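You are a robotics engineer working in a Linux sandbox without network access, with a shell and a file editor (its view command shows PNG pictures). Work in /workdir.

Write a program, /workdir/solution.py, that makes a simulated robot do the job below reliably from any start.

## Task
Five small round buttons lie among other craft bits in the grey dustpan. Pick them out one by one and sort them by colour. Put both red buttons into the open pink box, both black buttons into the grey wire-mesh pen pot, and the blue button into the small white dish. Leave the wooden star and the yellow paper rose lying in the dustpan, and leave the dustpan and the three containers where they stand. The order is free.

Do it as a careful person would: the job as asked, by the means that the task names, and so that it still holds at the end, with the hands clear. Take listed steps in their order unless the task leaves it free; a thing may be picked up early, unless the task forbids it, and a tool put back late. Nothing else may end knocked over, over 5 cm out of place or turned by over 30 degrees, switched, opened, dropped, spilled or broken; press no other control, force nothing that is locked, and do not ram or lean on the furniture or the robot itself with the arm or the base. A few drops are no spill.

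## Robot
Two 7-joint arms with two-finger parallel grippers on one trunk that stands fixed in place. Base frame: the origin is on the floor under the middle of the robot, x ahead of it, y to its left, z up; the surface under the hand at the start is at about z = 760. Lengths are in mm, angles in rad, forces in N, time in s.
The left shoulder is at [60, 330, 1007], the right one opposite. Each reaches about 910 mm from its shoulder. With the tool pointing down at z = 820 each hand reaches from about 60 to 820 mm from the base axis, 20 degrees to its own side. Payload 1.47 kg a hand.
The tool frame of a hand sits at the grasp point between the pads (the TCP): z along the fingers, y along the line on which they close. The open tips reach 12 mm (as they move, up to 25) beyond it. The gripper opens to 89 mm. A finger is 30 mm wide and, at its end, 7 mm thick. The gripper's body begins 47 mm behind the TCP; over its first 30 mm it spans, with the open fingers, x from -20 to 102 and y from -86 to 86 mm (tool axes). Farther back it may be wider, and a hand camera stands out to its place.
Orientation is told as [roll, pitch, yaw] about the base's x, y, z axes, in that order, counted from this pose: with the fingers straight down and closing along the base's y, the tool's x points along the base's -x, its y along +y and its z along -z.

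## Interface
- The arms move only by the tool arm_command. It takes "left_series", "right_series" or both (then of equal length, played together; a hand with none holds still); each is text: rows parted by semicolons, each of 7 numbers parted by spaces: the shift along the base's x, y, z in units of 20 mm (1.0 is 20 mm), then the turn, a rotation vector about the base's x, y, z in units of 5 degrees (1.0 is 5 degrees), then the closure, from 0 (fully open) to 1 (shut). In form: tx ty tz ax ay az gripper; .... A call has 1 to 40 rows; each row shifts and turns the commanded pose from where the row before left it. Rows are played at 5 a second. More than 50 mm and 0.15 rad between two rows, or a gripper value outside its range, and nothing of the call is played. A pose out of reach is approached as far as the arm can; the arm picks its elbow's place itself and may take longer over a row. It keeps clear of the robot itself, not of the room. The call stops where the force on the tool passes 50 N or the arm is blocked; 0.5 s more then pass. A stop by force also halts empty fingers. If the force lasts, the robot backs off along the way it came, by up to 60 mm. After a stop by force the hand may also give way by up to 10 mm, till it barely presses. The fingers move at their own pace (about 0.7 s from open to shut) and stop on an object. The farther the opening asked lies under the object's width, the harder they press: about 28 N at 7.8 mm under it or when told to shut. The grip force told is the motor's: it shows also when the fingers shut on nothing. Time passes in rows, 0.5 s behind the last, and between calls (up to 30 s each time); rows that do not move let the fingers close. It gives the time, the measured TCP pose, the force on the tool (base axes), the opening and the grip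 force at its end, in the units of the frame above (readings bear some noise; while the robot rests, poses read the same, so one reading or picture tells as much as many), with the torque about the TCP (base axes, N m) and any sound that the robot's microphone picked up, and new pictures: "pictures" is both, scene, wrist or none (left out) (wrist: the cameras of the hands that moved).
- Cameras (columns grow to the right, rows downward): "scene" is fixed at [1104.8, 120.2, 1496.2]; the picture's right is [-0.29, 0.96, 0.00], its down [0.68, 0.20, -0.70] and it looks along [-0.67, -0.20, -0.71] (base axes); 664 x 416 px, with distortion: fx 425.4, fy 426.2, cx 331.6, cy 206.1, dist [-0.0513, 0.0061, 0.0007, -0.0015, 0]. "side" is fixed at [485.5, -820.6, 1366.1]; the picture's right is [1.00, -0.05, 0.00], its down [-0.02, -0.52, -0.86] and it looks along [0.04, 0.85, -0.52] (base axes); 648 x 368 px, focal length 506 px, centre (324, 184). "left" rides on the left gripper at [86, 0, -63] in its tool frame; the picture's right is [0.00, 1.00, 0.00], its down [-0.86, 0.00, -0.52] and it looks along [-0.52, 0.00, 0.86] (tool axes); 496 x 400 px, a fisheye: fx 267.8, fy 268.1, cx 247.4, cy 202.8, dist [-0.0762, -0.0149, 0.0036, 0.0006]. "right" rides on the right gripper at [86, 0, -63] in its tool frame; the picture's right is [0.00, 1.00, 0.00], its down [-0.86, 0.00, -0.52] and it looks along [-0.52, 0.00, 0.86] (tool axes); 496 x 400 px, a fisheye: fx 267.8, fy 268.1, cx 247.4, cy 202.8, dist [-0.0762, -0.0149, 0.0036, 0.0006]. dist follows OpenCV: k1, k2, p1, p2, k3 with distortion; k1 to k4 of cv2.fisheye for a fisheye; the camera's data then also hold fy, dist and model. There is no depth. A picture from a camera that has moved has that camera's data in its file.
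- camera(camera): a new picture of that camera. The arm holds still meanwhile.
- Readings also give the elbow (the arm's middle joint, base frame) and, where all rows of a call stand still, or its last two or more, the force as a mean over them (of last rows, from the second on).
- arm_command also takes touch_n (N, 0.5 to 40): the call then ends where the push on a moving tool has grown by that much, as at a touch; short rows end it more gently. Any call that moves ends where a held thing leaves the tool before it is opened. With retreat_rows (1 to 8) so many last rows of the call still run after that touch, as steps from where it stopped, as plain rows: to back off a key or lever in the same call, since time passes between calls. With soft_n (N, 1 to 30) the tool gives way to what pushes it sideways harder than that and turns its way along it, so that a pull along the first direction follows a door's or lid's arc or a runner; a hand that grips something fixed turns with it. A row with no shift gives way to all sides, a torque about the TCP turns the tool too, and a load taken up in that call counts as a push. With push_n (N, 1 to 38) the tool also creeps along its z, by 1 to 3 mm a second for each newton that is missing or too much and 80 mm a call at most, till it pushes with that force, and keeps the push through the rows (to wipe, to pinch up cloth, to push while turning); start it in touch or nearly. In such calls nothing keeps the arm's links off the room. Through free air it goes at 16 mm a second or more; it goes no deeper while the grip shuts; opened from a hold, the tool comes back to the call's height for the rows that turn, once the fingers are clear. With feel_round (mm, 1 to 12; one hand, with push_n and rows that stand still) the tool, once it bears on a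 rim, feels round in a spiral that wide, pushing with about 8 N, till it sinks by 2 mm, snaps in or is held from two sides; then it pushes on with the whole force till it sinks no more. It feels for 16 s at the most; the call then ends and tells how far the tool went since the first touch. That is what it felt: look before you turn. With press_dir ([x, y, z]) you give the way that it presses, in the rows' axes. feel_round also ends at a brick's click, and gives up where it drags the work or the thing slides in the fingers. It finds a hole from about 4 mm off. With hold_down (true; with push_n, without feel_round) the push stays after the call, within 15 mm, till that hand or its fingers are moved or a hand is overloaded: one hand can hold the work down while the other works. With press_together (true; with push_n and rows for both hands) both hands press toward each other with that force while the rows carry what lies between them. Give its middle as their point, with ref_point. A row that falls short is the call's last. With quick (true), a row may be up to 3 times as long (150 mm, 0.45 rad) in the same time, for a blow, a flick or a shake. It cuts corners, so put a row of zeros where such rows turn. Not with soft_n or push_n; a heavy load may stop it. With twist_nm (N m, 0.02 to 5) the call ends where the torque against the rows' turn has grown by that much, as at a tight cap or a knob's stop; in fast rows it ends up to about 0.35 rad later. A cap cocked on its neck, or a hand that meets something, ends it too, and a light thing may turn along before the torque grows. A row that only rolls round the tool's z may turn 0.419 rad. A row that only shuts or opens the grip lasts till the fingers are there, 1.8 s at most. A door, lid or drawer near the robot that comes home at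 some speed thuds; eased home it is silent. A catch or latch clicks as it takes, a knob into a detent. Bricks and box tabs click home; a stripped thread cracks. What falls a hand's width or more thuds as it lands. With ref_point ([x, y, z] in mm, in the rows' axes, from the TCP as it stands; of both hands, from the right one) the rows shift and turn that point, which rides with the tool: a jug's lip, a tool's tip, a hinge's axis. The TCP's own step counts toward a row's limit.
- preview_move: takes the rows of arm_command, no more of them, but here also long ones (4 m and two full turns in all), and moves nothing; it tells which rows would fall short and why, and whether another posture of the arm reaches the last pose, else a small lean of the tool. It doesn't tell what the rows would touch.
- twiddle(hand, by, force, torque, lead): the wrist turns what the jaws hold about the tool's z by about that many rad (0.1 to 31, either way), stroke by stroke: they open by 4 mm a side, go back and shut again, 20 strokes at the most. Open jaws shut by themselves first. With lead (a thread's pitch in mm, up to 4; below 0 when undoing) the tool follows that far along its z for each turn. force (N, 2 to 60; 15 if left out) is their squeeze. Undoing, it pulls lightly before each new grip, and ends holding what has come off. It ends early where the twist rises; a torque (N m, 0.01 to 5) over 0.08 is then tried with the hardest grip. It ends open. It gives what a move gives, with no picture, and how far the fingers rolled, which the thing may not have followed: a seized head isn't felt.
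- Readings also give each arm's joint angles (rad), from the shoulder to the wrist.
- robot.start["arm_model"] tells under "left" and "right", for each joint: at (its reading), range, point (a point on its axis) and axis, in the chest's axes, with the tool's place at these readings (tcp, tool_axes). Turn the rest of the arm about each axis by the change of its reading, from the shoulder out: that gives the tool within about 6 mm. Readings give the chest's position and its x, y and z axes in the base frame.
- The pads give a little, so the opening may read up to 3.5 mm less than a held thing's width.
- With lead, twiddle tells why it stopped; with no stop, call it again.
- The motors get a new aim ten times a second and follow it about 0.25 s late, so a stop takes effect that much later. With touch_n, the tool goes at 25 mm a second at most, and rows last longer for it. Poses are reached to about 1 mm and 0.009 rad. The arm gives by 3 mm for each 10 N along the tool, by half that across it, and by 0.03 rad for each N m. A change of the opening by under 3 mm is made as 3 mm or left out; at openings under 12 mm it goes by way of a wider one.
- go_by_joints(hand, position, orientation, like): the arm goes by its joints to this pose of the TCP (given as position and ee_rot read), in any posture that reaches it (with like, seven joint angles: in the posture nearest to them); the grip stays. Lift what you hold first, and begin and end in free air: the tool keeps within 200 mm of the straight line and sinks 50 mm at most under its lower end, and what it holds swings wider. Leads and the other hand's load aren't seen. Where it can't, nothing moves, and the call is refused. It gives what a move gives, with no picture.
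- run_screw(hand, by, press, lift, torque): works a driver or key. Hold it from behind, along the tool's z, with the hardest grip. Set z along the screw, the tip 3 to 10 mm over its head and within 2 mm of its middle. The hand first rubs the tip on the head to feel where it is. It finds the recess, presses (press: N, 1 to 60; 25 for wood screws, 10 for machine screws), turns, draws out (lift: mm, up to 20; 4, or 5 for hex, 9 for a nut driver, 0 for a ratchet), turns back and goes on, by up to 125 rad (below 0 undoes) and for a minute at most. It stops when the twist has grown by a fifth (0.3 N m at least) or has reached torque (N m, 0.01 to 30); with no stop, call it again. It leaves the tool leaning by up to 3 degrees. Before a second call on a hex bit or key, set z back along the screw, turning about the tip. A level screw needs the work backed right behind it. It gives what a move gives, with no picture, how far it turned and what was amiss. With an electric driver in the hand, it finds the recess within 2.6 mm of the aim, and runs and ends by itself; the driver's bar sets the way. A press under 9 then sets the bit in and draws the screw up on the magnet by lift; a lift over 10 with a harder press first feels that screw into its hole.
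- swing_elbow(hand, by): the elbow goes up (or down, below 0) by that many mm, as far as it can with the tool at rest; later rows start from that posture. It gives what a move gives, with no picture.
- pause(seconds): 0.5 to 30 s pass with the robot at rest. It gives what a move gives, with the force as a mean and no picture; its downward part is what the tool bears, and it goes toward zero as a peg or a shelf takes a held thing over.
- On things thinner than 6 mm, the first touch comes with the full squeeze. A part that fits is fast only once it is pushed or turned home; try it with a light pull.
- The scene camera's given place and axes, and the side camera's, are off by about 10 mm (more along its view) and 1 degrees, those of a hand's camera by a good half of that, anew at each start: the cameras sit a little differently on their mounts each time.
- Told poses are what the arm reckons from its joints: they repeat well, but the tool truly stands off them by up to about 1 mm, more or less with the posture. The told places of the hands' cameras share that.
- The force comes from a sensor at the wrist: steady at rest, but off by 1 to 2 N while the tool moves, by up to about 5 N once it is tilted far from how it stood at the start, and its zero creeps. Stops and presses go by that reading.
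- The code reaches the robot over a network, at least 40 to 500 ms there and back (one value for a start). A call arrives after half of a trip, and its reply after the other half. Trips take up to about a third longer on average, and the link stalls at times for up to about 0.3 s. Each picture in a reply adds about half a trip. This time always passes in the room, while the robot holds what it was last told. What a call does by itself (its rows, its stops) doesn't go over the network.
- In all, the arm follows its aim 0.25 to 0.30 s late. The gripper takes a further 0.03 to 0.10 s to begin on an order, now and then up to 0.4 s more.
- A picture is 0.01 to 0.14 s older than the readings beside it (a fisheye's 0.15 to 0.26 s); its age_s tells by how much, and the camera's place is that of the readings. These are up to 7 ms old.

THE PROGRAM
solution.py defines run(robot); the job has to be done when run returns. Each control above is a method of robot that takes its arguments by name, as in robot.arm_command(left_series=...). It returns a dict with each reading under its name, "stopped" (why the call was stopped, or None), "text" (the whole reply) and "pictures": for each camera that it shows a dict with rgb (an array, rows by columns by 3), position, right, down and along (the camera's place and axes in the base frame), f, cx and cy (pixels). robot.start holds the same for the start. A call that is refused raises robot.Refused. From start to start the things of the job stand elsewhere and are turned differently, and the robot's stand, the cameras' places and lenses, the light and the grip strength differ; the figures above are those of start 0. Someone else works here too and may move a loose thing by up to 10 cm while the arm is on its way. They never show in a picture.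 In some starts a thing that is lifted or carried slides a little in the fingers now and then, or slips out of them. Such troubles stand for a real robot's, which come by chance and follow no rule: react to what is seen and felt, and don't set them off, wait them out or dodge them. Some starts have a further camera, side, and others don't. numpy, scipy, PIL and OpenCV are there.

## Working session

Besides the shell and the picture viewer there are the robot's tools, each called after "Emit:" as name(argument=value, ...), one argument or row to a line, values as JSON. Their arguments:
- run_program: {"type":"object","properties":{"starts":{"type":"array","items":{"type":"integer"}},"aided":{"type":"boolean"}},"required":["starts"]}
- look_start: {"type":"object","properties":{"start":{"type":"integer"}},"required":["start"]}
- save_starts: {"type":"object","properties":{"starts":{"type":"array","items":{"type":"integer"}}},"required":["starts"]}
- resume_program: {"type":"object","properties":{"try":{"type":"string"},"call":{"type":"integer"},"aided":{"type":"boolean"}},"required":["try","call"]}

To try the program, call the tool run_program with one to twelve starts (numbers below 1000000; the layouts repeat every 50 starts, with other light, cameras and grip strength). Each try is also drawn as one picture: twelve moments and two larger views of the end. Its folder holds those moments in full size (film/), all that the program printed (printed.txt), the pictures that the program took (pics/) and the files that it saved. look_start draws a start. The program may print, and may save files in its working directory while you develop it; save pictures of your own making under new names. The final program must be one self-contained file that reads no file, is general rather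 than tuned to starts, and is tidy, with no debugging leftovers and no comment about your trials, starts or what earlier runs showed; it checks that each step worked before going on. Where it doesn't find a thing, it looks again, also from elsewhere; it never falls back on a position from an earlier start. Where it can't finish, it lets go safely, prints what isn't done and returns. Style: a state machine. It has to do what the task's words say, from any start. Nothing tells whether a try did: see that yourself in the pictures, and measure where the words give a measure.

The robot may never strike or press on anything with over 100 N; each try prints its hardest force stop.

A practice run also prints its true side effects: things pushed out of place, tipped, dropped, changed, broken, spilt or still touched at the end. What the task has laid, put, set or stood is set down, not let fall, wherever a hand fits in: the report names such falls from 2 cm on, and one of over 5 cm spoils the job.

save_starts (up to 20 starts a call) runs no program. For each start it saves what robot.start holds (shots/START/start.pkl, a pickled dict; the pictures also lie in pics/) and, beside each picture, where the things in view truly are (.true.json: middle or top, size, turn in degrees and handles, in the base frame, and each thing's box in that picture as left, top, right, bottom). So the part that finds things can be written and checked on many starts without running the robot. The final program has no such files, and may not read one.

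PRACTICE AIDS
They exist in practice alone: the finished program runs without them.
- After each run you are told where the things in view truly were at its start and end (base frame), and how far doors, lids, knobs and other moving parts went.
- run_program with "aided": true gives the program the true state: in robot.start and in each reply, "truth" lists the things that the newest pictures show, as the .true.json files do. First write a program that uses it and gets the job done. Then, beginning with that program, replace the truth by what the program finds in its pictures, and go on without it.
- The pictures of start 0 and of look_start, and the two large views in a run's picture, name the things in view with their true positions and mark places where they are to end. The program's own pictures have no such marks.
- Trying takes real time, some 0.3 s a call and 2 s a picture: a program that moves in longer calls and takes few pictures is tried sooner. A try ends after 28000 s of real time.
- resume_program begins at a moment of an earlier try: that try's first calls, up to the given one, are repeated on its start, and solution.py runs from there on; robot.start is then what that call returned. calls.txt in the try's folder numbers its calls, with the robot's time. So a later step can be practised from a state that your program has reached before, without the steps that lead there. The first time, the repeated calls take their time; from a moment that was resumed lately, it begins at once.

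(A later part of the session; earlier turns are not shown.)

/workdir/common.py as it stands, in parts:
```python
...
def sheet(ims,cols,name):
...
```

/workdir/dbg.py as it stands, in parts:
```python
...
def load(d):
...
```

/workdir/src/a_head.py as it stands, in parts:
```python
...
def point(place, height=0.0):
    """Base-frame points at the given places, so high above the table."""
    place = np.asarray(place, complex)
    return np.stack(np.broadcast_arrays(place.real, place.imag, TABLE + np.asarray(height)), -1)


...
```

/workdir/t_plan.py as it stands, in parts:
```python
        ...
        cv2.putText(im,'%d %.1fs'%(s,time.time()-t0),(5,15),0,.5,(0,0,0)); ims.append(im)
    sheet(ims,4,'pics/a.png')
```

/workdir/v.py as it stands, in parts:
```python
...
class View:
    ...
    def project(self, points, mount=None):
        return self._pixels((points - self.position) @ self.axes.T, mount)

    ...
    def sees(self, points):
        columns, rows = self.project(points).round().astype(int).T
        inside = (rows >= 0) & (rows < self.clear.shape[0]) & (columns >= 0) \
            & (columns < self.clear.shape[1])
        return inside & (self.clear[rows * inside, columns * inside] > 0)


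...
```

Emit:
run_program(
  starts=[0,4,24,28,33,42,46,49],
  aided=true,
)

```text
start 0: the program ran to its end; ended at 511 s after 180 calls; force stops 0; side effects: button was let fall 2 cm into its place; picture: runs/011_start0/film.png
truly, at the start (base frame, mm): button middle [530.0, 113.0, 765.0], turned -90.0 degrees; gift box middle [690.0, 63.0, 780.0], turned -90.0 degrees; button middle [410.0, 113.0, 765.0], turned -90.0 degrees; button middle [410.0, 43.0, 766.0], turned -90.0 degrees; pen pot middle [375.0, -298.0, 809.0], turned -136.0 degrees; button middle [470.0, 53.0, 766.0], turned -90.0 degrees; button middle [530.0, 43.0, 766.0], turned -90.0 degrees; bead dish middle [819.0, -134.0, 775.0], turned -79.0 degrees; rolled paper rose middle [470.0, 128.0, 769.0], turned -90.0 degrees; dustpan middle [470.0, 121.0, 792.0], turned -90.0 degrees; masking tape roll middle [520.0, -300.0, 769.0], turned -90.0 degrees; wooden star middle [570.0, 81.0, 766.0], turned -90.0 degrees
truly, at the end (base frame, mm): button middle [603.0, 9.0, 762.0], turned -48.0 degrees; gift box middle [690.0, 63.0, 780.0], turned -90.0 degrees; button middle [685.0, 65.0, 764.0], turned -124.0 degrees; button middle [375.0, -300.0, 766.0], turned -125.0 degrees; pen pot middle [375.0, -300.0, 809.0], turned -135.0 degrees; button middle [358.0, -298.0, 768.0], turned -42.0 degrees; button middle [831.0, -129.0, 770.0], turned -88.0 degrees; bead dish middle [819.0, -134.0, 775.0], turned -79.0 degrees; masking tape roll middle [520.0, -300.0, 769.0], turned -90.0 degrees; dustpan middle [469.0, 122.0, 792.0], turned -90.0 degrees; gift box lid middle [440.0, -500.0, 768.0], turned -90.0 degrees; wooden star middle [569.0, 82.0, 766.0], turned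 -90.0 degrees; rolled paper rose middle [469.0, 129.0, 769.0], turned -90.0 degrees; cardboard base middle [449.0, 678.0, 765.0], turned 0.0 degrees
truly, parts that move: glue gun stand turns from 0 (shut) to 95 (open) degrees: 0.2 at the start, 0.2 to 0.2 on the way, 0.2 at the end; printer print key slides from 0 (shut) to 2 (open) mm: -0 at the start, -0 to -0 on the way, -0 at the end; glue gun switch slides from 0 (shut) to 7 (open) mm: 0 at the start, 0 to 0 on the way, 0 at the end
not done: only 1 of 2 red seen in the box
cpu 40 misses 6

start 4: the program ran to its end; ended at 491 s after 156 calls; force stops 0; side effects: button was let fall 5 cm into its place; picture: runs/011_start4/film.png
truly, at the start (base frame, mm): button middle [430.0, 79.0, 765.0], turned -90.0 degrees; gift box middle [590.0, 29.0, 780.0], turned -90.0 degrees; button middle [310.0, 79.0, 765.0], turned -90.0 degrees; button middle [310.0, 9.0, 766.0], turned -90.0 degrees; pen pot middle [262.0, -277.0, 809.0], turned -154.0 degrees; button middle [370.0, 19.0, 766.0], turned -90.0 degrees; button middle [430.0, 9.0, 766.0], turned -90.0 degrees; bead dish middle [567.0, -137.0, 775.0], turned -8.0 degrees; masking tape roll middle [420.0, -300.0, 769.0], turned -90.0 degrees; dustpan middle [370.0, 87.0, 792.0], turned -90.0 degrees; rolled paper rose middle [370.0, 94.0, 769.0], turned -90.0 degrees; wooden star middle [470.0, 47.0, 766.0], turned -90.0 degrees
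truly, at the end (base frame, mm): button middle [425.0, 106.0, 765.0], turned -106.0 degrees; gift box middle [590.0, 29.0, 780.0], turned -90.0 degrees; button middle [590.0, 30.0, 764.0], turned -130.0 degrees; button middle [476.0, 104.0, 765.0], turned -100.0 degrees; pen pot middle [262.0, -277.0, 809.0], turned -153.0 degrees; button middle [264.0, -276.0, 766.0], turned -122.0 degrees; button middle [562.0, -140.0, 770.0], turned -162.0 degrees; bead dish middle [567.0, -137.0, 775.0], turned -8.0 degrees; masking tape roll middle [420.0, -300.0, 769.0], turned -90.0 degrees; wooden star middle [468.0, 49.0, 766.0], turned -91.0 degrees; dustpan middle [368.0, 89.0, 792.0], turned -91.0 degrees; green paper sheet middle [650.0, -368.0, 762.0], its own corners [[541.0, -223.0, 761.0], [549.0, -518.0, 770.0], [759.0, -511.0, 774.0], [751.0, -217.0, 761.0]], 100% lying open; glue bottle cap middle [825.0, -225.0, 880.0], turned -105.0 degrees; cardboard base middle [349.0, 678.0, 765.0], turned 0.0 degrees; rolled paper rose middle [368.0, 96.0, 769.0], turned -91.0 degrees; gift box lid middle [340.0, -500.0, 768.0], turned -90.0 degrees
truly, parts that move: printer print key slides from 0 (shut) to 2 (open) mm: -0 at the start, -0 to -0 on the way, -0 at the end; printer power key slides from 0 (shut) to 2 (open) mm: -0 at the start, -0 to -0 on the way, -0 at the end; glue gun switch slides from 0 (shut) to 7 (open) mm: 0 at the start, 0 to 0 on the way, 0 at the end; glue stick in the gun slides from 0 (shut) to 52 (open) mm: 0 at the start, 0 to 0 on the way, 0 at the end; glue gun stand turns from 0 (shut) to 95 (open) degrees: 0.2 at the start, 0.2 to 0.2 on the way, 0.2 at the end
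not done: only 1 of 2 red seen in the box; only 1 of 2 black seen in the pot
cpu 41 misses 10

start 24: the program ran to its end; ended at 582 s after 198 calls; force stops 0; side effects: none; picture: runs/011_start24/film.png
truly, at the start (base frame, mm): button middle [508.0, 120.0, 765.0], turned -90.0 degrees; gift box middle [843.0, -2.0, 780.0], turned 165.0 degrees; button middle [388.0, 120.0, 765.0], turned -90.0 degrees; button middle [388.0, 50.0, 766.0], turned -90.0 degrees; pen pot middle [495.0, -133.0, 809.0], turned 163.0 degrees; button middle [448.0, 60.0, 766.0], turned -90.0 degrees; button middle [508.0, 50.0, 766.0], turned -90.0 degrees; bead dish middle [646.0, -111.0, 775.0], turned 75.0 degrees; rolled paper rose middle [448.0, 135.0, 769.0], turned -90.0 degrees; dustpan middle [448.0, 128.0, 792.0], turned -90.0 degrees; masking tape roll middle [470.0, -350.0, 769.0], turned -90.0 degrees; wooden star middle [548.0, 88.0, 766.0], turned -90.0 degrees
truly, at the end (base frame, mm): button middle [828.0, 8.0, 764.0], turned 161.0 degrees; gift box middle [843.0, -2.0, 780.0], turned 165.0 degrees; button middle [795.0, -15.0, 764.0], turned -98.0 degrees; button middle [921.0, 100.0, 762.0], turned -118.0 degrees; pen pot middle [494.0, -132.0, 809.0], turned 162.0 degrees; button middle [483.0, -135.0, 766.0], turned 16.0 degrees; button middle [648.0, -109.0, 770.0], turned -109.0 degrees; bead dish middle [646.0, -111.0, 775.0], turned 75.0 degrees; masking tape roll middle [470.0, -350.0, 769.0], turned -90.0 degrees; cardboard base middle [399.0, 628.0, 765.0], turned 0.0 degrees; dustpan middle [446.0, 131.0, 792.0], turned -90.0 degrees; wooden star middle [531.0, 119.0, 765.0], turned -89.0 degrees; rolled paper rose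 middle [446.0, 138.0, 769.0], turned -90.0 degrees; green paper sheet middle [700.0, -418.0, 762.0], its own corners [[591.0, -273.0, 761.0], [599.0, -568.0, 770.0], [809.0, -561.0, 774.0], [801.0, -267.0, 761.0]], 100% lying open
truly, parts that move: printer print key slides from 0 (shut) to 2 (open) mm: -0 at the start, -0 to -0 on the way, -0 at the end; printer power key slides from 0 (shut) to 2 (open) mm: -0 at the start, -0 to -0 on the way, -0 at the end; printer lid turns from 0 (shut) to 105 (open) degrees: -0 at the start, -0 to -0 on the way, -0 at the end; glue gun switch slides from 0 (shut) to 7 (open) mm: 0 at the start, 0 to 0 on the way, 0 at the end; glue gun stand turns from 0 (shut) to 95 (open) degrees: 0.2 at the start, 0.2 to 0.2 on the way, 0.2 at the end; glue gun trigger slides from 0 (shut) to 11 (open) mm: -0 at the start, -0 to -0 on the way, -0 at the end
not done: only 1 of 2 black seen in the pot
cpu 25 misses 11

start 28: the program ran to its end; ended at 616 s after 205 calls; force stops 0; side effects: button was let fall 3 cm into its place; picture: runs/011_start28/film.png
truly, at the start (base frame, mm): button middle [608.0, 120.0, 765.0], turned -90.0 degrees; gift box middle [768.0, 70.0, 780.0], turned -90.0 degrees; button middle [488.0, 120.0, 765.0], turned -90.0 degrees; button middle [488.0, 50.0, 766.0], turned -90.0 degrees; pen pot middle [589.0, -226.0, 809.0], turned 87.0 degrees; button middle [548.0, 60.0, 766.0], turned -90.0 degrees; button middle [608.0, 50.0, 766.0], turned -90.0 degrees; bead dish middle [915.0, -108.0, 775.0], turned 162.0 degrees; masking tape roll middle [520.0, -350.0, 769.0], turned -90.0 degrees; dustpan middle [548.0, 128.0, 792.0], turned -90.0 degrees; rolled paper rose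 middle [548.0, 135.0, 769.0], turned -90.0 degrees
truly, at the end (base frame, mm): button middle [768.0, 69.0, 764.0], turned -126.0 degrees; gift box middle [768.0, 70.0, 780.0], turned -90.0 degrees; button middle [681.0, 26.0, 771.0], turned -84.0 degrees; button middle [656.0, 47.0, 766.0], turned -91.0 degrees; pen pot middle [589.0, -226.0, 809.0], turned 87.0 degrees; button middle [589.0, -226.0, 766.0], turned -118.0 degrees; button middle [681.0, -4.0, 762.0], turned -44.0 degrees; bead dish middle [915.0, -108.0, 775.0], turned 162.0 degrees; masking tape roll middle [520.0, -350.0, 769.0], turned -90.0 degrees; dustpan middle [548.0, 129.0, 792.0], turned -90.0 degrees; cardboard base middle [449.0, 628.0, 765.0], turned 0.0 degrees
truly, parts that move: printer print key slides from 0 (shut) to 2 (open) mm: -0 at the start, -0 to -0 on the way, -0 at the end; printer power key slides from 0 (shut) to 2 (open) mm: -0 at the start, -0 to -0 on the way, -0 at the end; glue gun stand turns from 0 (shut) to 95 (open) degrees: 0.2 at the start, 0.2 to 0.2 on the way, 0.2 at the end
not done: only 1 of 2 red seen in the box; only 1 of 2 black seen in the pot; only 0 of 1 blue seen in the dish
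cpu 49 misses 17

start 33: the program ran to its end; ended at 572 s after 184 calls; force stops 0; side effects: button was let fall 5 cm into its place; picture: runs/011_start33/film.png
truly, at the start (base frame, mm): button middle [530.0, 218.0, 765.0], turned -90.0 degrees; gift box middle [690.0, 168.0, 780.0], turned -90.0 degrees; button middle [410.0, 218.0, 765.0], turned -90.0 degrees; button middle [410.0, 148.0, 766.0], turned -90.0 degrees; pen pot middle [743.0, -111.0, 809.0], turned -174.0 degrees; button middle [470.0, 158.0, 766.0], turned -90.0 degrees; button middle [530.0, 148.0, 766.0], turned -90.0 degrees; bead dish middle [804.0, 3.0, 775.0], turned 90.0 degrees; dustpan middle [470.0, 226.0, 792.0], turned -90.0 degrees; rolled paper rose middle [470.0, 233.0, 769.0], turned -90.0 degrees
truly, at the end (base frame, mm): button middle [688.0, 169.0, 764.0], turned -117.0 degrees; gift box middle [690.0, 168.0, 780.0], turned -90.0 degrees; button middle [604.0, 127.0, 762.0], turned -63.0 degrees; button middle [752.0, -110.0, 766.0], turned -166.0 degrees; pen pot middle [742.0, -113.0, 809.0], turned -173.0 degrees; button middle [815.0, 11.0, 772.0], turned -114.0 degrees; button middle [802.0, 1.0, 770.0], turned -91.0 degrees; bead dish middle [804.0, 3.0, 775.0], turned 90.0 degrees; masking tape roll middle [520.0, -350.0, 769.0], turned -90.0 degrees; cardboard base middle [449.0, 628.0, 765.0], turned 0.0 degrees
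truly, parts that move: printer print key slides from 0 (shut) to 2 (open) mm: -0 at the start, -0 to -0 on the way, -0 at the end; printer power key slides from 0 (shut) to 2 (open) mm: -0 at the start, -0 to -0 on the way, -0 at the end; glue gun stand turns from 0 (shut) to 95 (open) degrees: 0.2 at the start, 0.2 to 0.2 on the way, 0.2 at the end; glue gun switch slides from 0 (shut) to 7 (open) mm: 0 at the start, 0 to 0 on the way, 0 at the end
not done: only 1 of 2 red seen in the box; only 1 of 2 black seen in the pot
cpu 46 misses 12

start 42: the program ran to its end; ended at 495 s after 156 calls; force stops 0; side effects: button was let fall 4 cm into its place; picture: runs/011_start42/film.png
truly, at the start (base frame, mm): button middle [581.0, 170.0, 765.0], turned -90.0 degrees; gift box middle [741.0, 106.0, 780.0], turned 92.0 degrees; button middle [461.0, 170.0, 765.0], turned -90.0 degrees; button middle [461.0, 100.0, 766.0], turned -90.0 degrees; pen pot middle [573.0, -144.0, 809.0], turned -47.0 degrees; button middle [521.0, 110.0, 766.0], turned -90.0 degrees; button middle [581.0, 100.0, 766.0], turned -90.0 degrees; bead dish middle [745.0, -114.0, 775.0], turned 31.0 degrees; dustpan middle [521.0, 178.0, 792.0], turned -90.0 degrees; rolled paper rose middle [521.0, 185.0, 769.0], turned -90.0 degrees; masking tape roll middle [520.0, -300.0, 769.0], turned -90.0 degrees
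truly, at the end (base frame, mm): button middle [656.0, 61.0, 762.0], turned -89.0 degrees; gift box middle [741.0, 106.0, 780.0], turned 92.0 degrees; button middle [742.0, 106.0, 764.0], turned -122.0 degrees; button middle [838.0, 108.0, 762.0], turned -77.0 degrees; pen pot middle [574.0, -145.0, 809.0], turned -48.0 degrees; button middle [574.0, -144.0, 766.0], turned -103.0 degrees; button middle [544.0, -14.0, 771.0], turned -117.0 degrees; bead dish middle [745.0, -114.0, 775.0], turned 31.0 degrees; masking tape roll middle [520.0, -300.0, 769.0], turned -90.0 degrees; gift box lid middle [440.0, -500.0, 768.0], turned -90.0 degrees; cardboard base middle [449.0, 678.0, 765.0], turned 0.0 degrees
truly, parts that move: printer print key slides from 0 (shut) to 2 (open) mm: -0 at the start, -0 to -0 on the way, -0 at the end; printer power key slides from 0 (shut) to 2 (open) mm: -0 at the start, -0 to -0 on the way, -0 at the end
a blue button slipped out of the fingers
not done: only 1 of 2 red seen in the box; only 1 of 2 black seen in the pot; only 0 of 1 blue seen in the dish
cpu 39 misses 13

start 46: the program ran to its end; ended at 490 s after 166 calls; force stops 0; side effects: button was let fall 5 cm into its place; picture: runs/011_start46/film.png
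truly, at the start (base frame, mm): button middle [480.0, 88.0, 765.0], turned -90.0 degrees; gift box middle [801.0, -36.0, 780.0], turned -86.0 degrees; button middle [360.0, 88.0, 765.0], turned -90.0 degrees; button middle [360.0, 18.0, 766.0], turned -90.0 degrees; pen pot middle [641.0, 27.0, 809.0], turned -22.0 degrees; button middle [420.0, 28.0, 766.0], turned -90.0 degrees; button middle [480.0, 18.0, 766.0], turned -90.0 degrees; bead dish middle [533.0, -199.0, 775.0], turned -77.0 degrees; rolled paper rose middle [420.0, 103.0, 769.0], turned -90.0 degrees; dustpan middle [420.0, 96.0, 792.0], turned -90.0 degrees; wooden star middle [520.0, 56.0, 766.0], turned -90.0 degrees
truly, at the end (base frame, mm): button middle [800.0, -39.0, 764.0], turned -144.0 degrees; gift box middle [801.0, -36.0, 780.0], turned -86.0 degrees; button middle [314.0, 113.0, 769.0], turned -89.0 degrees; button middle [631.0, 26.0, 766.0], turned -118.0 degrees; pen pot middle [641.0, 27.0, 809.0], turned -22.0 degrees; button middle [313.0, 113.0, 765.0], turned -69.0 degrees; button middle [523.0, -201.0, 770.0], turned -127.0 degrees; bead dish middle [533.0, -199.0, 775.0], turned -77.0 degrees; masking tape roll middle [470.0, -350.0, 769.0], turned -90.0 degrees; dustpan middle [419.0, 97.0, 792.0], turned -90.0 degrees; wooden star middle [519.0, 57.0, 766.0], turned -90.0 degrees; cardboard base middle [399.0, 628.0, 765.0], turned 0.0 degrees; rolled paper rose middle [419.0, 104.0, 769.0], turned -90.0 degrees; green paper sheet middle [700.0, -418.0, 762.0], its own corners [[591.0, -273.0, 761.0], [599.0, -568.0, 770.0], [809.0, -561.0, 774.0], [801.0, -267.0, 761.0]], 100% lying open
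truly, parts that move: printer print key slides from 0 (shut) to 2 (open) mm: -0 at the start, -0 to -0 on the way, -0 at the end; printer power key slides from 0 (shut) to 2 (open) mm: -0 at the start, -0 to -0 on the way, -0 at the end; glue gun switch slides from 0 (shut) to 7 (open) mm: 0 at the start, 0 to 0 on the way, 0 at the end; glue gun stand turns from 0 (shut) to 95 (open) degrees: 0.2 at the start, 0.2 to 0.2 on the way, 0.2 at the end; glue gun trigger slides from 0 (shut) to 11 (open) mm: -0 at the start, -0 to -0 on the way, -0 at the end
not done: only 1 of 2 red seen in the box; only 1 of 2 black seen in the pot
cpu 28 misses 6

start 49: the program ran to its end; ended at 564 s after 169 calls; force stops 0; side effects: button was let fall 3 cm into its place; picture: runs/011_start49/film.png
truly, at the start (base frame, mm): button middle [480.0, 167.0, 765.0], turned -90.0 degrees; gift box middle [841.0, 21.0, 780.0], turned -43.0 degrees; button middle [360.0, 167.0, 765.0], turned -90.0 degrees; button middle [360.0, 97.0, 766.0], turned -90.0 degrees; pen pot middle [691.0, -192.0, 809.0], turned -172.0 degrees; button middle [420.0, 107.0, 766.0], turned -90.0 degrees; button middle [480.0, 97.0, 766.0], turned -90.0 degrees; bead dish middle [582.0, -83.0, 775.0], turned 85.0 degrees; rolled paper rose middle [420.0, 182.0, 769.0], turned -90.0 degrees; dustpan middle [420.0, 175.0, 792.0], turned -90.0 degrees; wooden star middle [520.0, 135.0, 766.0], turned -90.0 degrees; masking tape roll middle [470.0, -350.0, 769.0], turned -90.0 degrees
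truly, at the end (base frame, mm): button middle [392.0, 205.0, 765.0], turned -162.0 degrees; gift box middle [841.0, 21.0, 780.0], turned -43.0 degrees; button middle [843.0, 21.0, 764.0], turned -126.0 degrees; button middle [434.0, 194.0, 765.0], turned -100.0 degrees; pen pot middle [691.0, -192.0, 809.0], turned -172.0 degrees; button middle [676.0, -186.0, 766.0], turned -163.0 degrees; button middle [583.0, -83.0, 770.0], turned -110.0 degrees; bead dish middle [582.0, -83.0, 775.0], turned 85.0 degrees; masking tape roll middle [470.0, -350.0, 769.0], turned -90.0 degrees; cardboard base middle [399.0, 628.0, 765.0], turned 0.0 degrees; green paper sheet middle [700.0, -418.0, 762.0], its own corners [[591.0, -273.0, 761.0], [599.0, -568.0, 770.0], [809.0, -561.0, 774.0], [801.0, -267.0, 761.0]], 100% lying open; dustpan middle [418.0, 176.0, 792.0], turned -90.0 degrees
truly, parts that move: glue gun stand turns from 0 (shut) to 95 (open) degrees: 0.2 at the start, 0.2 to 0.2 on the way, 0.2 at the end; printer print key slides from 0 (shut) to 2 (open) mm: -0 at the start, -0 to -0 on the way, -0 at the end; printer power key slides from 0 (shut) to 2 (open) mm: -0 at the start, -0 to -0 on the way, -0 at the end; printer lid turns from 0 (shut) to 105 (open) degrees: -0 at the start, -0 to -0 on the way, -0 at the end; glue gun switch slides from 0 (shut) to 7 (open) mm: 0 at the start, 0 to 0 on the way, 0 at the end; glue gun trigger slides from 0 (shut) to 11 (open) mm: -0 at the start, -0 to -0 on the way, -0 at the end
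not done: only 1 of 2 red seen in the box; only 1 of 2 black seen in the pot
cpu 42 misses 11
```

```bash
cd /workdir && python3 sm.py 011_ | grep -v "| gc *$" | cut -c1-150 | sed 's/search search search search/S4/'
```

```text
== 011_start0
   @12 black pan(-14,60)  err1.0 z6 tilt0 | gc LEFT 
  FORCED side black (368-25j) h 20 held False
   @22 black pan(-11,60)  err0.7 z6 tilt0 | OK
   @34 blue pan(-16,-60)  err1.1 z6 tilt0 | gc LEFT 
  FORCED side blue (569+36j) h 32 held False
   @44 blue pan(-22,-99)  err1.0 z6 tilt0 | OK
  FORCED lip black (410+3j) h 20 held True
   @66 black pan(-57,59)  err1.5 z8 tilt9 | OK
  FORCED out red (606+7j) h 44 held True
   @90 red pan(-47,-132) box10 err2.5 z2 tilt0 | missed
   @94 red pan(-49,-134) box9 err1.6 z2 tilt0 | missed
   @98 red pan(-49,-136) box6 err1.7 z2 tilt0 | missed
   @102 red pan(-49,-135) box8 err1.3 z2 tilt0 | missed
   @106 red pan(-50,-136) box7 err0.8 z2 tilt0 | missed
   @111 red pan(55,57)  err0.6 z5 tilt0 | OK
   @125 black pan(-2,155)  err293.8 z2 tilt0 | missed audit S4 finish
== 011_start24
  FORCED boxout black (884+76j) h 59 held True
   @22 black pan(32,-472)  err2.7 z2 tilt0 | missed
   @23 black pan(32,-472)  err3.2 z2 tilt0 | missed
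   @24 black pan(32,-472)  err3.1 z2 tilt0 | missed
   @25 black pan(31,-471)  err4.2 z2 tilt0 | missed
   @26 black pan(31,-472)  err3.9 z2 tilt0 | missed
   @28 black pan(72,-606)  err138.0 z2 tilt0 | missed
   @32 blue pan(-15,-61)  err0.7 z6 tilt0 | grasp missed
   @39 blue pan(-50,-99)  err0.3 z6 tilt0 | drag
   @46 blue pan(-28,-75)  err0.6 z6 tilt0 | OK
  FORCED out black (584+23j) h 29 held True
   @68 black pan(-44,-136)  err1.9 z2 tilt0 | OK
  FORCED bit red (541+91j) h 20 held True
   @90 red pan(23,-92)  err0.2 z10 tilt0 | grasp missed
   @97 red pan(24,-94)  err0.9 z9 tilt0 | grasp missed
   @104 red pan(24,-95)  err0.6 z9 tilt0 | drag
   @111 red pan(54,-75)  err1.4 z9 tilt1 | OK
  FORCED side red (548+49j) h 35 held True
   @134 red pan(-19,-101)  err1.9 z6 tilt0 | OK audit search search audit search search finish
== 011_start28
  FORCED side black (654+47j) h 38 held True
   @22 black pan(-19,-107) box37 err1.4 z6 tilt0 | missed
   @25 black pan(-6,-1)  err2.1 z6 tilt0 | OK
  FORCED boxout blue (678-6j) h 44 held True
   @49 blue pan(-68,-135) box10 err0.3 z2 tilt0 | missed
   @53 red pan(54,-61)  err0.9 z5 tilt0 | OK
   @65 blue pan(-69,-132) box13 err1.3 z2 tilt0 | missed
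   @68 blue pan(-69,-134) box11 err0.7 z2 tilt0 | missed
  FORCED out red (682+24j) h 44 held True
   @85 black pan(-20,-109) box35 err1.4 z6 tilt0 | missed
   @88 black pan(-18,-109) box34 err3.0 z6 tilt0 | missed
   @91 black pan(-19,-110) box35 err1.9 z6 tilt0 | missed
   @94 blue pan(-70,-133) box12 err0.3 z2 tilt0 | missed
   @98 blue pan(-67,-133) box11 err0.1 z2 tilt0 | missed
   @102 black pan(-20,-109) box35 err1.7 z6 tilt0 | missed audit search
   @124 black pan(-164,237)  err305.2 z6 tilt0 | missed
   @128 black pan(-109,236)  err331.3 z6 tilt0 | missed
   @131 black pan(-210,238)  err290.1 z6 tilt0 | missed
   @135 black pan(-149,236)  err310.8 z6 tilt0 | missed
   @138 black pan(-246,236)  err280.3 z6 tilt0 | missed
   @142 black pan(-182,238)  err299.8 z6 tilt0 | missed
   @146 black pan(-123,237)  err324.0 z6 tilt0 | missed audit search audit search search finish
== 011_start33
  FORCED bit black (472+218j) h 20 held True
   @22 black pan(49,-4)  err1.4 z5 tilt0 | OK
  FORCED far blue (731+1j) h 20 held True
   @44 blue pan(-162,-261) dish29 err0.8 z2 tilt0 | OK
  FORCED dishin black (814+9j) h 20 held True
   @66 black pan(-153,-344) dish-28 err1.3 z12 tilt13 | missed
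   @67 black pan(-152,-344) dish-27 err1.0 z12 tilt13 | missed
   @68 black pan(-152,-344) dish-27 err1.1 z12 tilt13 | missed
   @69 black pan(-152,-344) dish-27 err1.0 z12 tilt13 | missed
   @70 black pan(-153,-344) dish-28 err1.2 z12 tilt13 | missed
   @74 red pan(55,-61)  err1.1 z5 tilt0 | OK
  FORCED out red (606+124j) h 44 held True locate pot (745.5-125.5j) 0 score 0.56 err 13.0 WRONG
   @98 red pan(-35,-134) box11 err0.5 z2 tilt0 | missed
   @101 red pan(-35,-133) box11 err0.9 z2 tilt0 | missed
   @104 red pan(-35,-133) box11 err1.0 z2 tilt0 | missed
   @107 red pan(-34,-134) box11 err1.0 z2 tilt0 | missed
   @110 red pan(-35,-133) box12 err1.4 z2 tilt0 | missed audit search search audit search
   @161 black pan(170,49)  err274.1 z2 tilt0 | missed
   @169 black pan(20,-159) box-15 err59.8 z4 tilt0 | missed audit search finish
== 011_start4
      locate box (344.4-495j) 91 score 0.74 err 578.7 WRONG
      locate dish (541.5-175.5j) 0 score 0.66 err 46.2 WRONG
  FORCED boxin blue (621-48j) h 44 held True
   @22 blue pan(-70,-251) box-19 err0.2 z4 tilt0 | OK
  FORCED corner black (475+102j) h 53 held True
   @44 black pan(-6,2)  err2.1 z6 tilt0 | OK
  FORCED back red (422+103j) h 53 held True
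   @66 red pan(55,60)  err0.9 z5 tilt0 | OK
   @78 black pan(79,-108) box37 err1.5 z5 tilt0 | missed
   @81 red pan(80,-56)  err0.9 z5 tilt0 | missed
   @84 black pan(79,-109) box37 err1.5 z5 tilt0 | missed
   @85 red pan(81,-57)  err0.7 z5 tilt0 | missed
   @88 black pan(78,-109) box38 err0.8 z5 tilt0 | missed
   @89 red pan(80,-57)  err0.7 z5 tilt0 | missed
   @92 black pan(79,-109) box38 err1.0 z5 tilt0 | missed
   @93 red pan(79,-56)  err0.9 z5 tilt0 | missed
   @96 black pan(77,-109) box38 err0.9 z5 tilt0 | missed
   @99 red pan(80,-56)  err0.7 z5 tilt0 | missed audit search audit search search search finish
== 011_start42
  FORCED boxout black (829+108j) h 56 held True
   @22 black pan(-8,-316) box21 err2.5 z2 tilt0 | missed
   @23 black pan(-9,-315) box21 err3.0 z2 tilt0 | missed
   @24 black pan(-9,-315) box20 err3.3 z2 tilt0 | missed
   @25 black pan(-9,-315) box21 err3.2 z2 tilt0 | missed
   @26 black pan(-9,-315) box21 err3.2 z2 tilt0 | missed
   @30 blue pan(-15,-61)  err1.4 z6 tilt0 | missed
   @33 blue pan(-49,21)  err2.7 z6 tilt0 | gc LEFT dropped
   @44 black pan(-6,-0)  err2.4 z6 tilt0 | OK
  FORCED out red (657+59j) h 44 held True
   @66 red pan(-55,-134) box12 err1.6 z2 tilt0 | missed
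   @67 red pan(-54,-132) box13 err1.7 z2 tilt0 | missed
   @68 red pan(-56,-133) box12 err2.5 z2 tilt0 | missed
   @71 red pan(-55,-134) box12 err1.2 z2 tilt0 | missed
   @72 red pan(-55,-134) box12 err1.7 z2 tilt0 | missed
   @77 red pan(54,59)  err3.1 z5 tilt0 | OK audit search
   @107 black pan(31,210)  err282.3 z11 tilt79 | missed
   @111 black pan(-48,208)  err244.5 z11 tilt79 | missed audit search search search finish
== 011_start46
   @12 black pan(-16,61)  err0.9 z6 tilt0 | grasp missed
  FORCED out black (556-49j) h 20 held True
   @29 black pan(-88,-129)  err0.9 z6 tilt23 | OK
  FORCED dishout blue (573-164j) h 35 held True
   @51 blue pan(-198,-156) dish11 err1.6 z2 tilt0 | OK
  FORCED corner black (313+112j) h 53 held True
   @74 black pan(79,106)  err0.5 z5 tilt0 | missed
   @77 red pan(56,-60)  err1.2 z5 tilt0 | OK
   @89 black pan(78,107)  err1.1 z5 tilt0 | missed
   @92 black pan(78,108)  err2.5 z5 tilt0 | missed
   @95 black pan(79,109)  err2.2 z5 tilt0 | missed
   @96 black pan(78,108)  err2.7 z5 tilt0 | missed
  FORCED corner red (313+113j) h 53 held True audit search search audit search search finish
== 011_start49
      locate dish (574-117j) 0 score 0.67 err 34.9 WRONG
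  FORCED back black (433+191j) h 53 held True
   @22 black pan(-5,1)  err1.6 z6 tilt0 | grasp missed
   @29 blue pan(-15,-61)  err0.8 z6 tilt0 | OK
  FORCED lip black (346+49j) h 20 held True
   @51 black pan(-55,73)  err1.3 z8 tilt9 | OK
  FORCED back red (416+192j) h 53 held True
   @73 red pan(57,61)  err0.9 z5 tilt0 | OK
   @86 black pan(82,-16)  err2.0 z5 tilt0 | missed
   @90 red pan(92,26)  err1.1 z5 tilt0 | missed
   @92 black pan(81,-16)  err2.2 z5 tilt0 | missed
   @96 red pan(91,25)  err1.1 z5 tilt0 | missed
   @98 black pan(82,-16)  err1.8 z5 tilt0 | missed
   @102 red pan(92,26)  err1.4 z5 tilt0 | missed
   @104 black pan(82,-18)  err1.8 z5 tilt0 | missed
   @108 red pan(92,25)  err1.5 z5 tilt0 | missed
   @110 black pan(80,-17)  err1.7 z5 tilt0 | missed
   @114 red pan(91,25)  err1.1 z5 tilt0 | missed audit search search audit search search finish
```

```bash
cd /workdir && python3 tr.py 011_start42 30 44 | cut -c1-300; cat common.py | head -30; python3 - <<'EOF'
from dbg import *
ims=[]
for run,calls,p,h in (('011_start42',range(39,44),544-14j,11),('010_start43',list(range(102,120)),485-61j,11)):
    for V in load('runs/'+run):
        if V.i in calls and len(ims)<12:
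            c=V.project(v.point(p,h)).round().astype(int)
            if not V.sees(v.point(np.array([p]),h))[0]: continue
            im=cv2.copyMakeBorder(V.picture['rgb'],40,40,40,40,0)[c[1]:c[1]+80,c[0]:c[0]+80]
            im=cv2.resize((255*(im/255.)**.7).astype(np.uint8),None,fx=2.5,fy=2.5,interpolation=cv2.INTER_CUBIC); cv2.putText(im,str(V.i),(3,15),0,.5,(255,255,0)); ims.append(im)
sheet(ims,6,'pics/a.png')
EOF
```

```text
 | 30 t92 582,99,124.8 w35.7  | 31 t97 582,98,51.4 w35.7P 
MISSED
CHOOSE | 32 t99 522,115,165.1 w35.7P 
REACH ('blue' (499.2+65.3j))  pan(-49,21)  err2.7 z6 tilt0 | 33 t102 499,72,124.5 w35.7  | 34 t106 501,72,52.6 w35.7P 
GRASP | 35 t109 499,71,15.4 w35.7  | 36 t112 500,71,3.6 w35.7 TOUCH | 37 t113 500,71,4.2 w21.5  | 38 t115 499,71,13.0 w21.5 
CARRY | 39 t117 574,-30,46.3 w11.6P LEFT
DROPPED ('blue' (499.2+65.3j)) [[581 171 765 0] [461 171 765 0] [838 108 762 180] [521 111 766 0] [544 -14 771 79]]
CHOOSE | 40 t120 574,-30,165.0 w35.7P  | 41 t124 575,-30,165.0 w35.7P  | 42 t128 575,-30,164.9 w35.7P 
CHOOSE | 43 t131 521,115,164.9 w35.7P 
REACH ('black' (522.1+108.9j))  pan(-6,-0)  err2.4 z6 tilt0 | 44 t133 522,108,125.5 w35.7 
import json,sys,glob,pickle,numpy as np,cv2
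def truth(s):
    T={}
    for f in sorted(glob.glob(f'/workdir/shots/{s}/pics/*.true.json')):
        for t in json.load(open(f))['things']:
            T[(t['name'],tuple(t['centre']))]=t
    return list(T.values())
def start(s): return pickle.load(open(f'/workdir/shots/{s}/start.pkl','rb'))
def sheet(ims,cols,name):
    h=max(i.shape[0] for i in ims); w=max(i.shape[1] for i in ims)
    rows=(len(ims)+cols-1)//cols
    S=np.zeros((rows*h,cols*w,3),np.uint8)
    for k,i in enumerate(ims):
        if i.ndim==2: i=np.dstack([i]*3)
        S[k//cols*h:k//cols*h+i.shape[0],k%cols*w:k%cols*w+i.shape[1]]=i
    cv2.imwrite(name,S[...,::-1])
```

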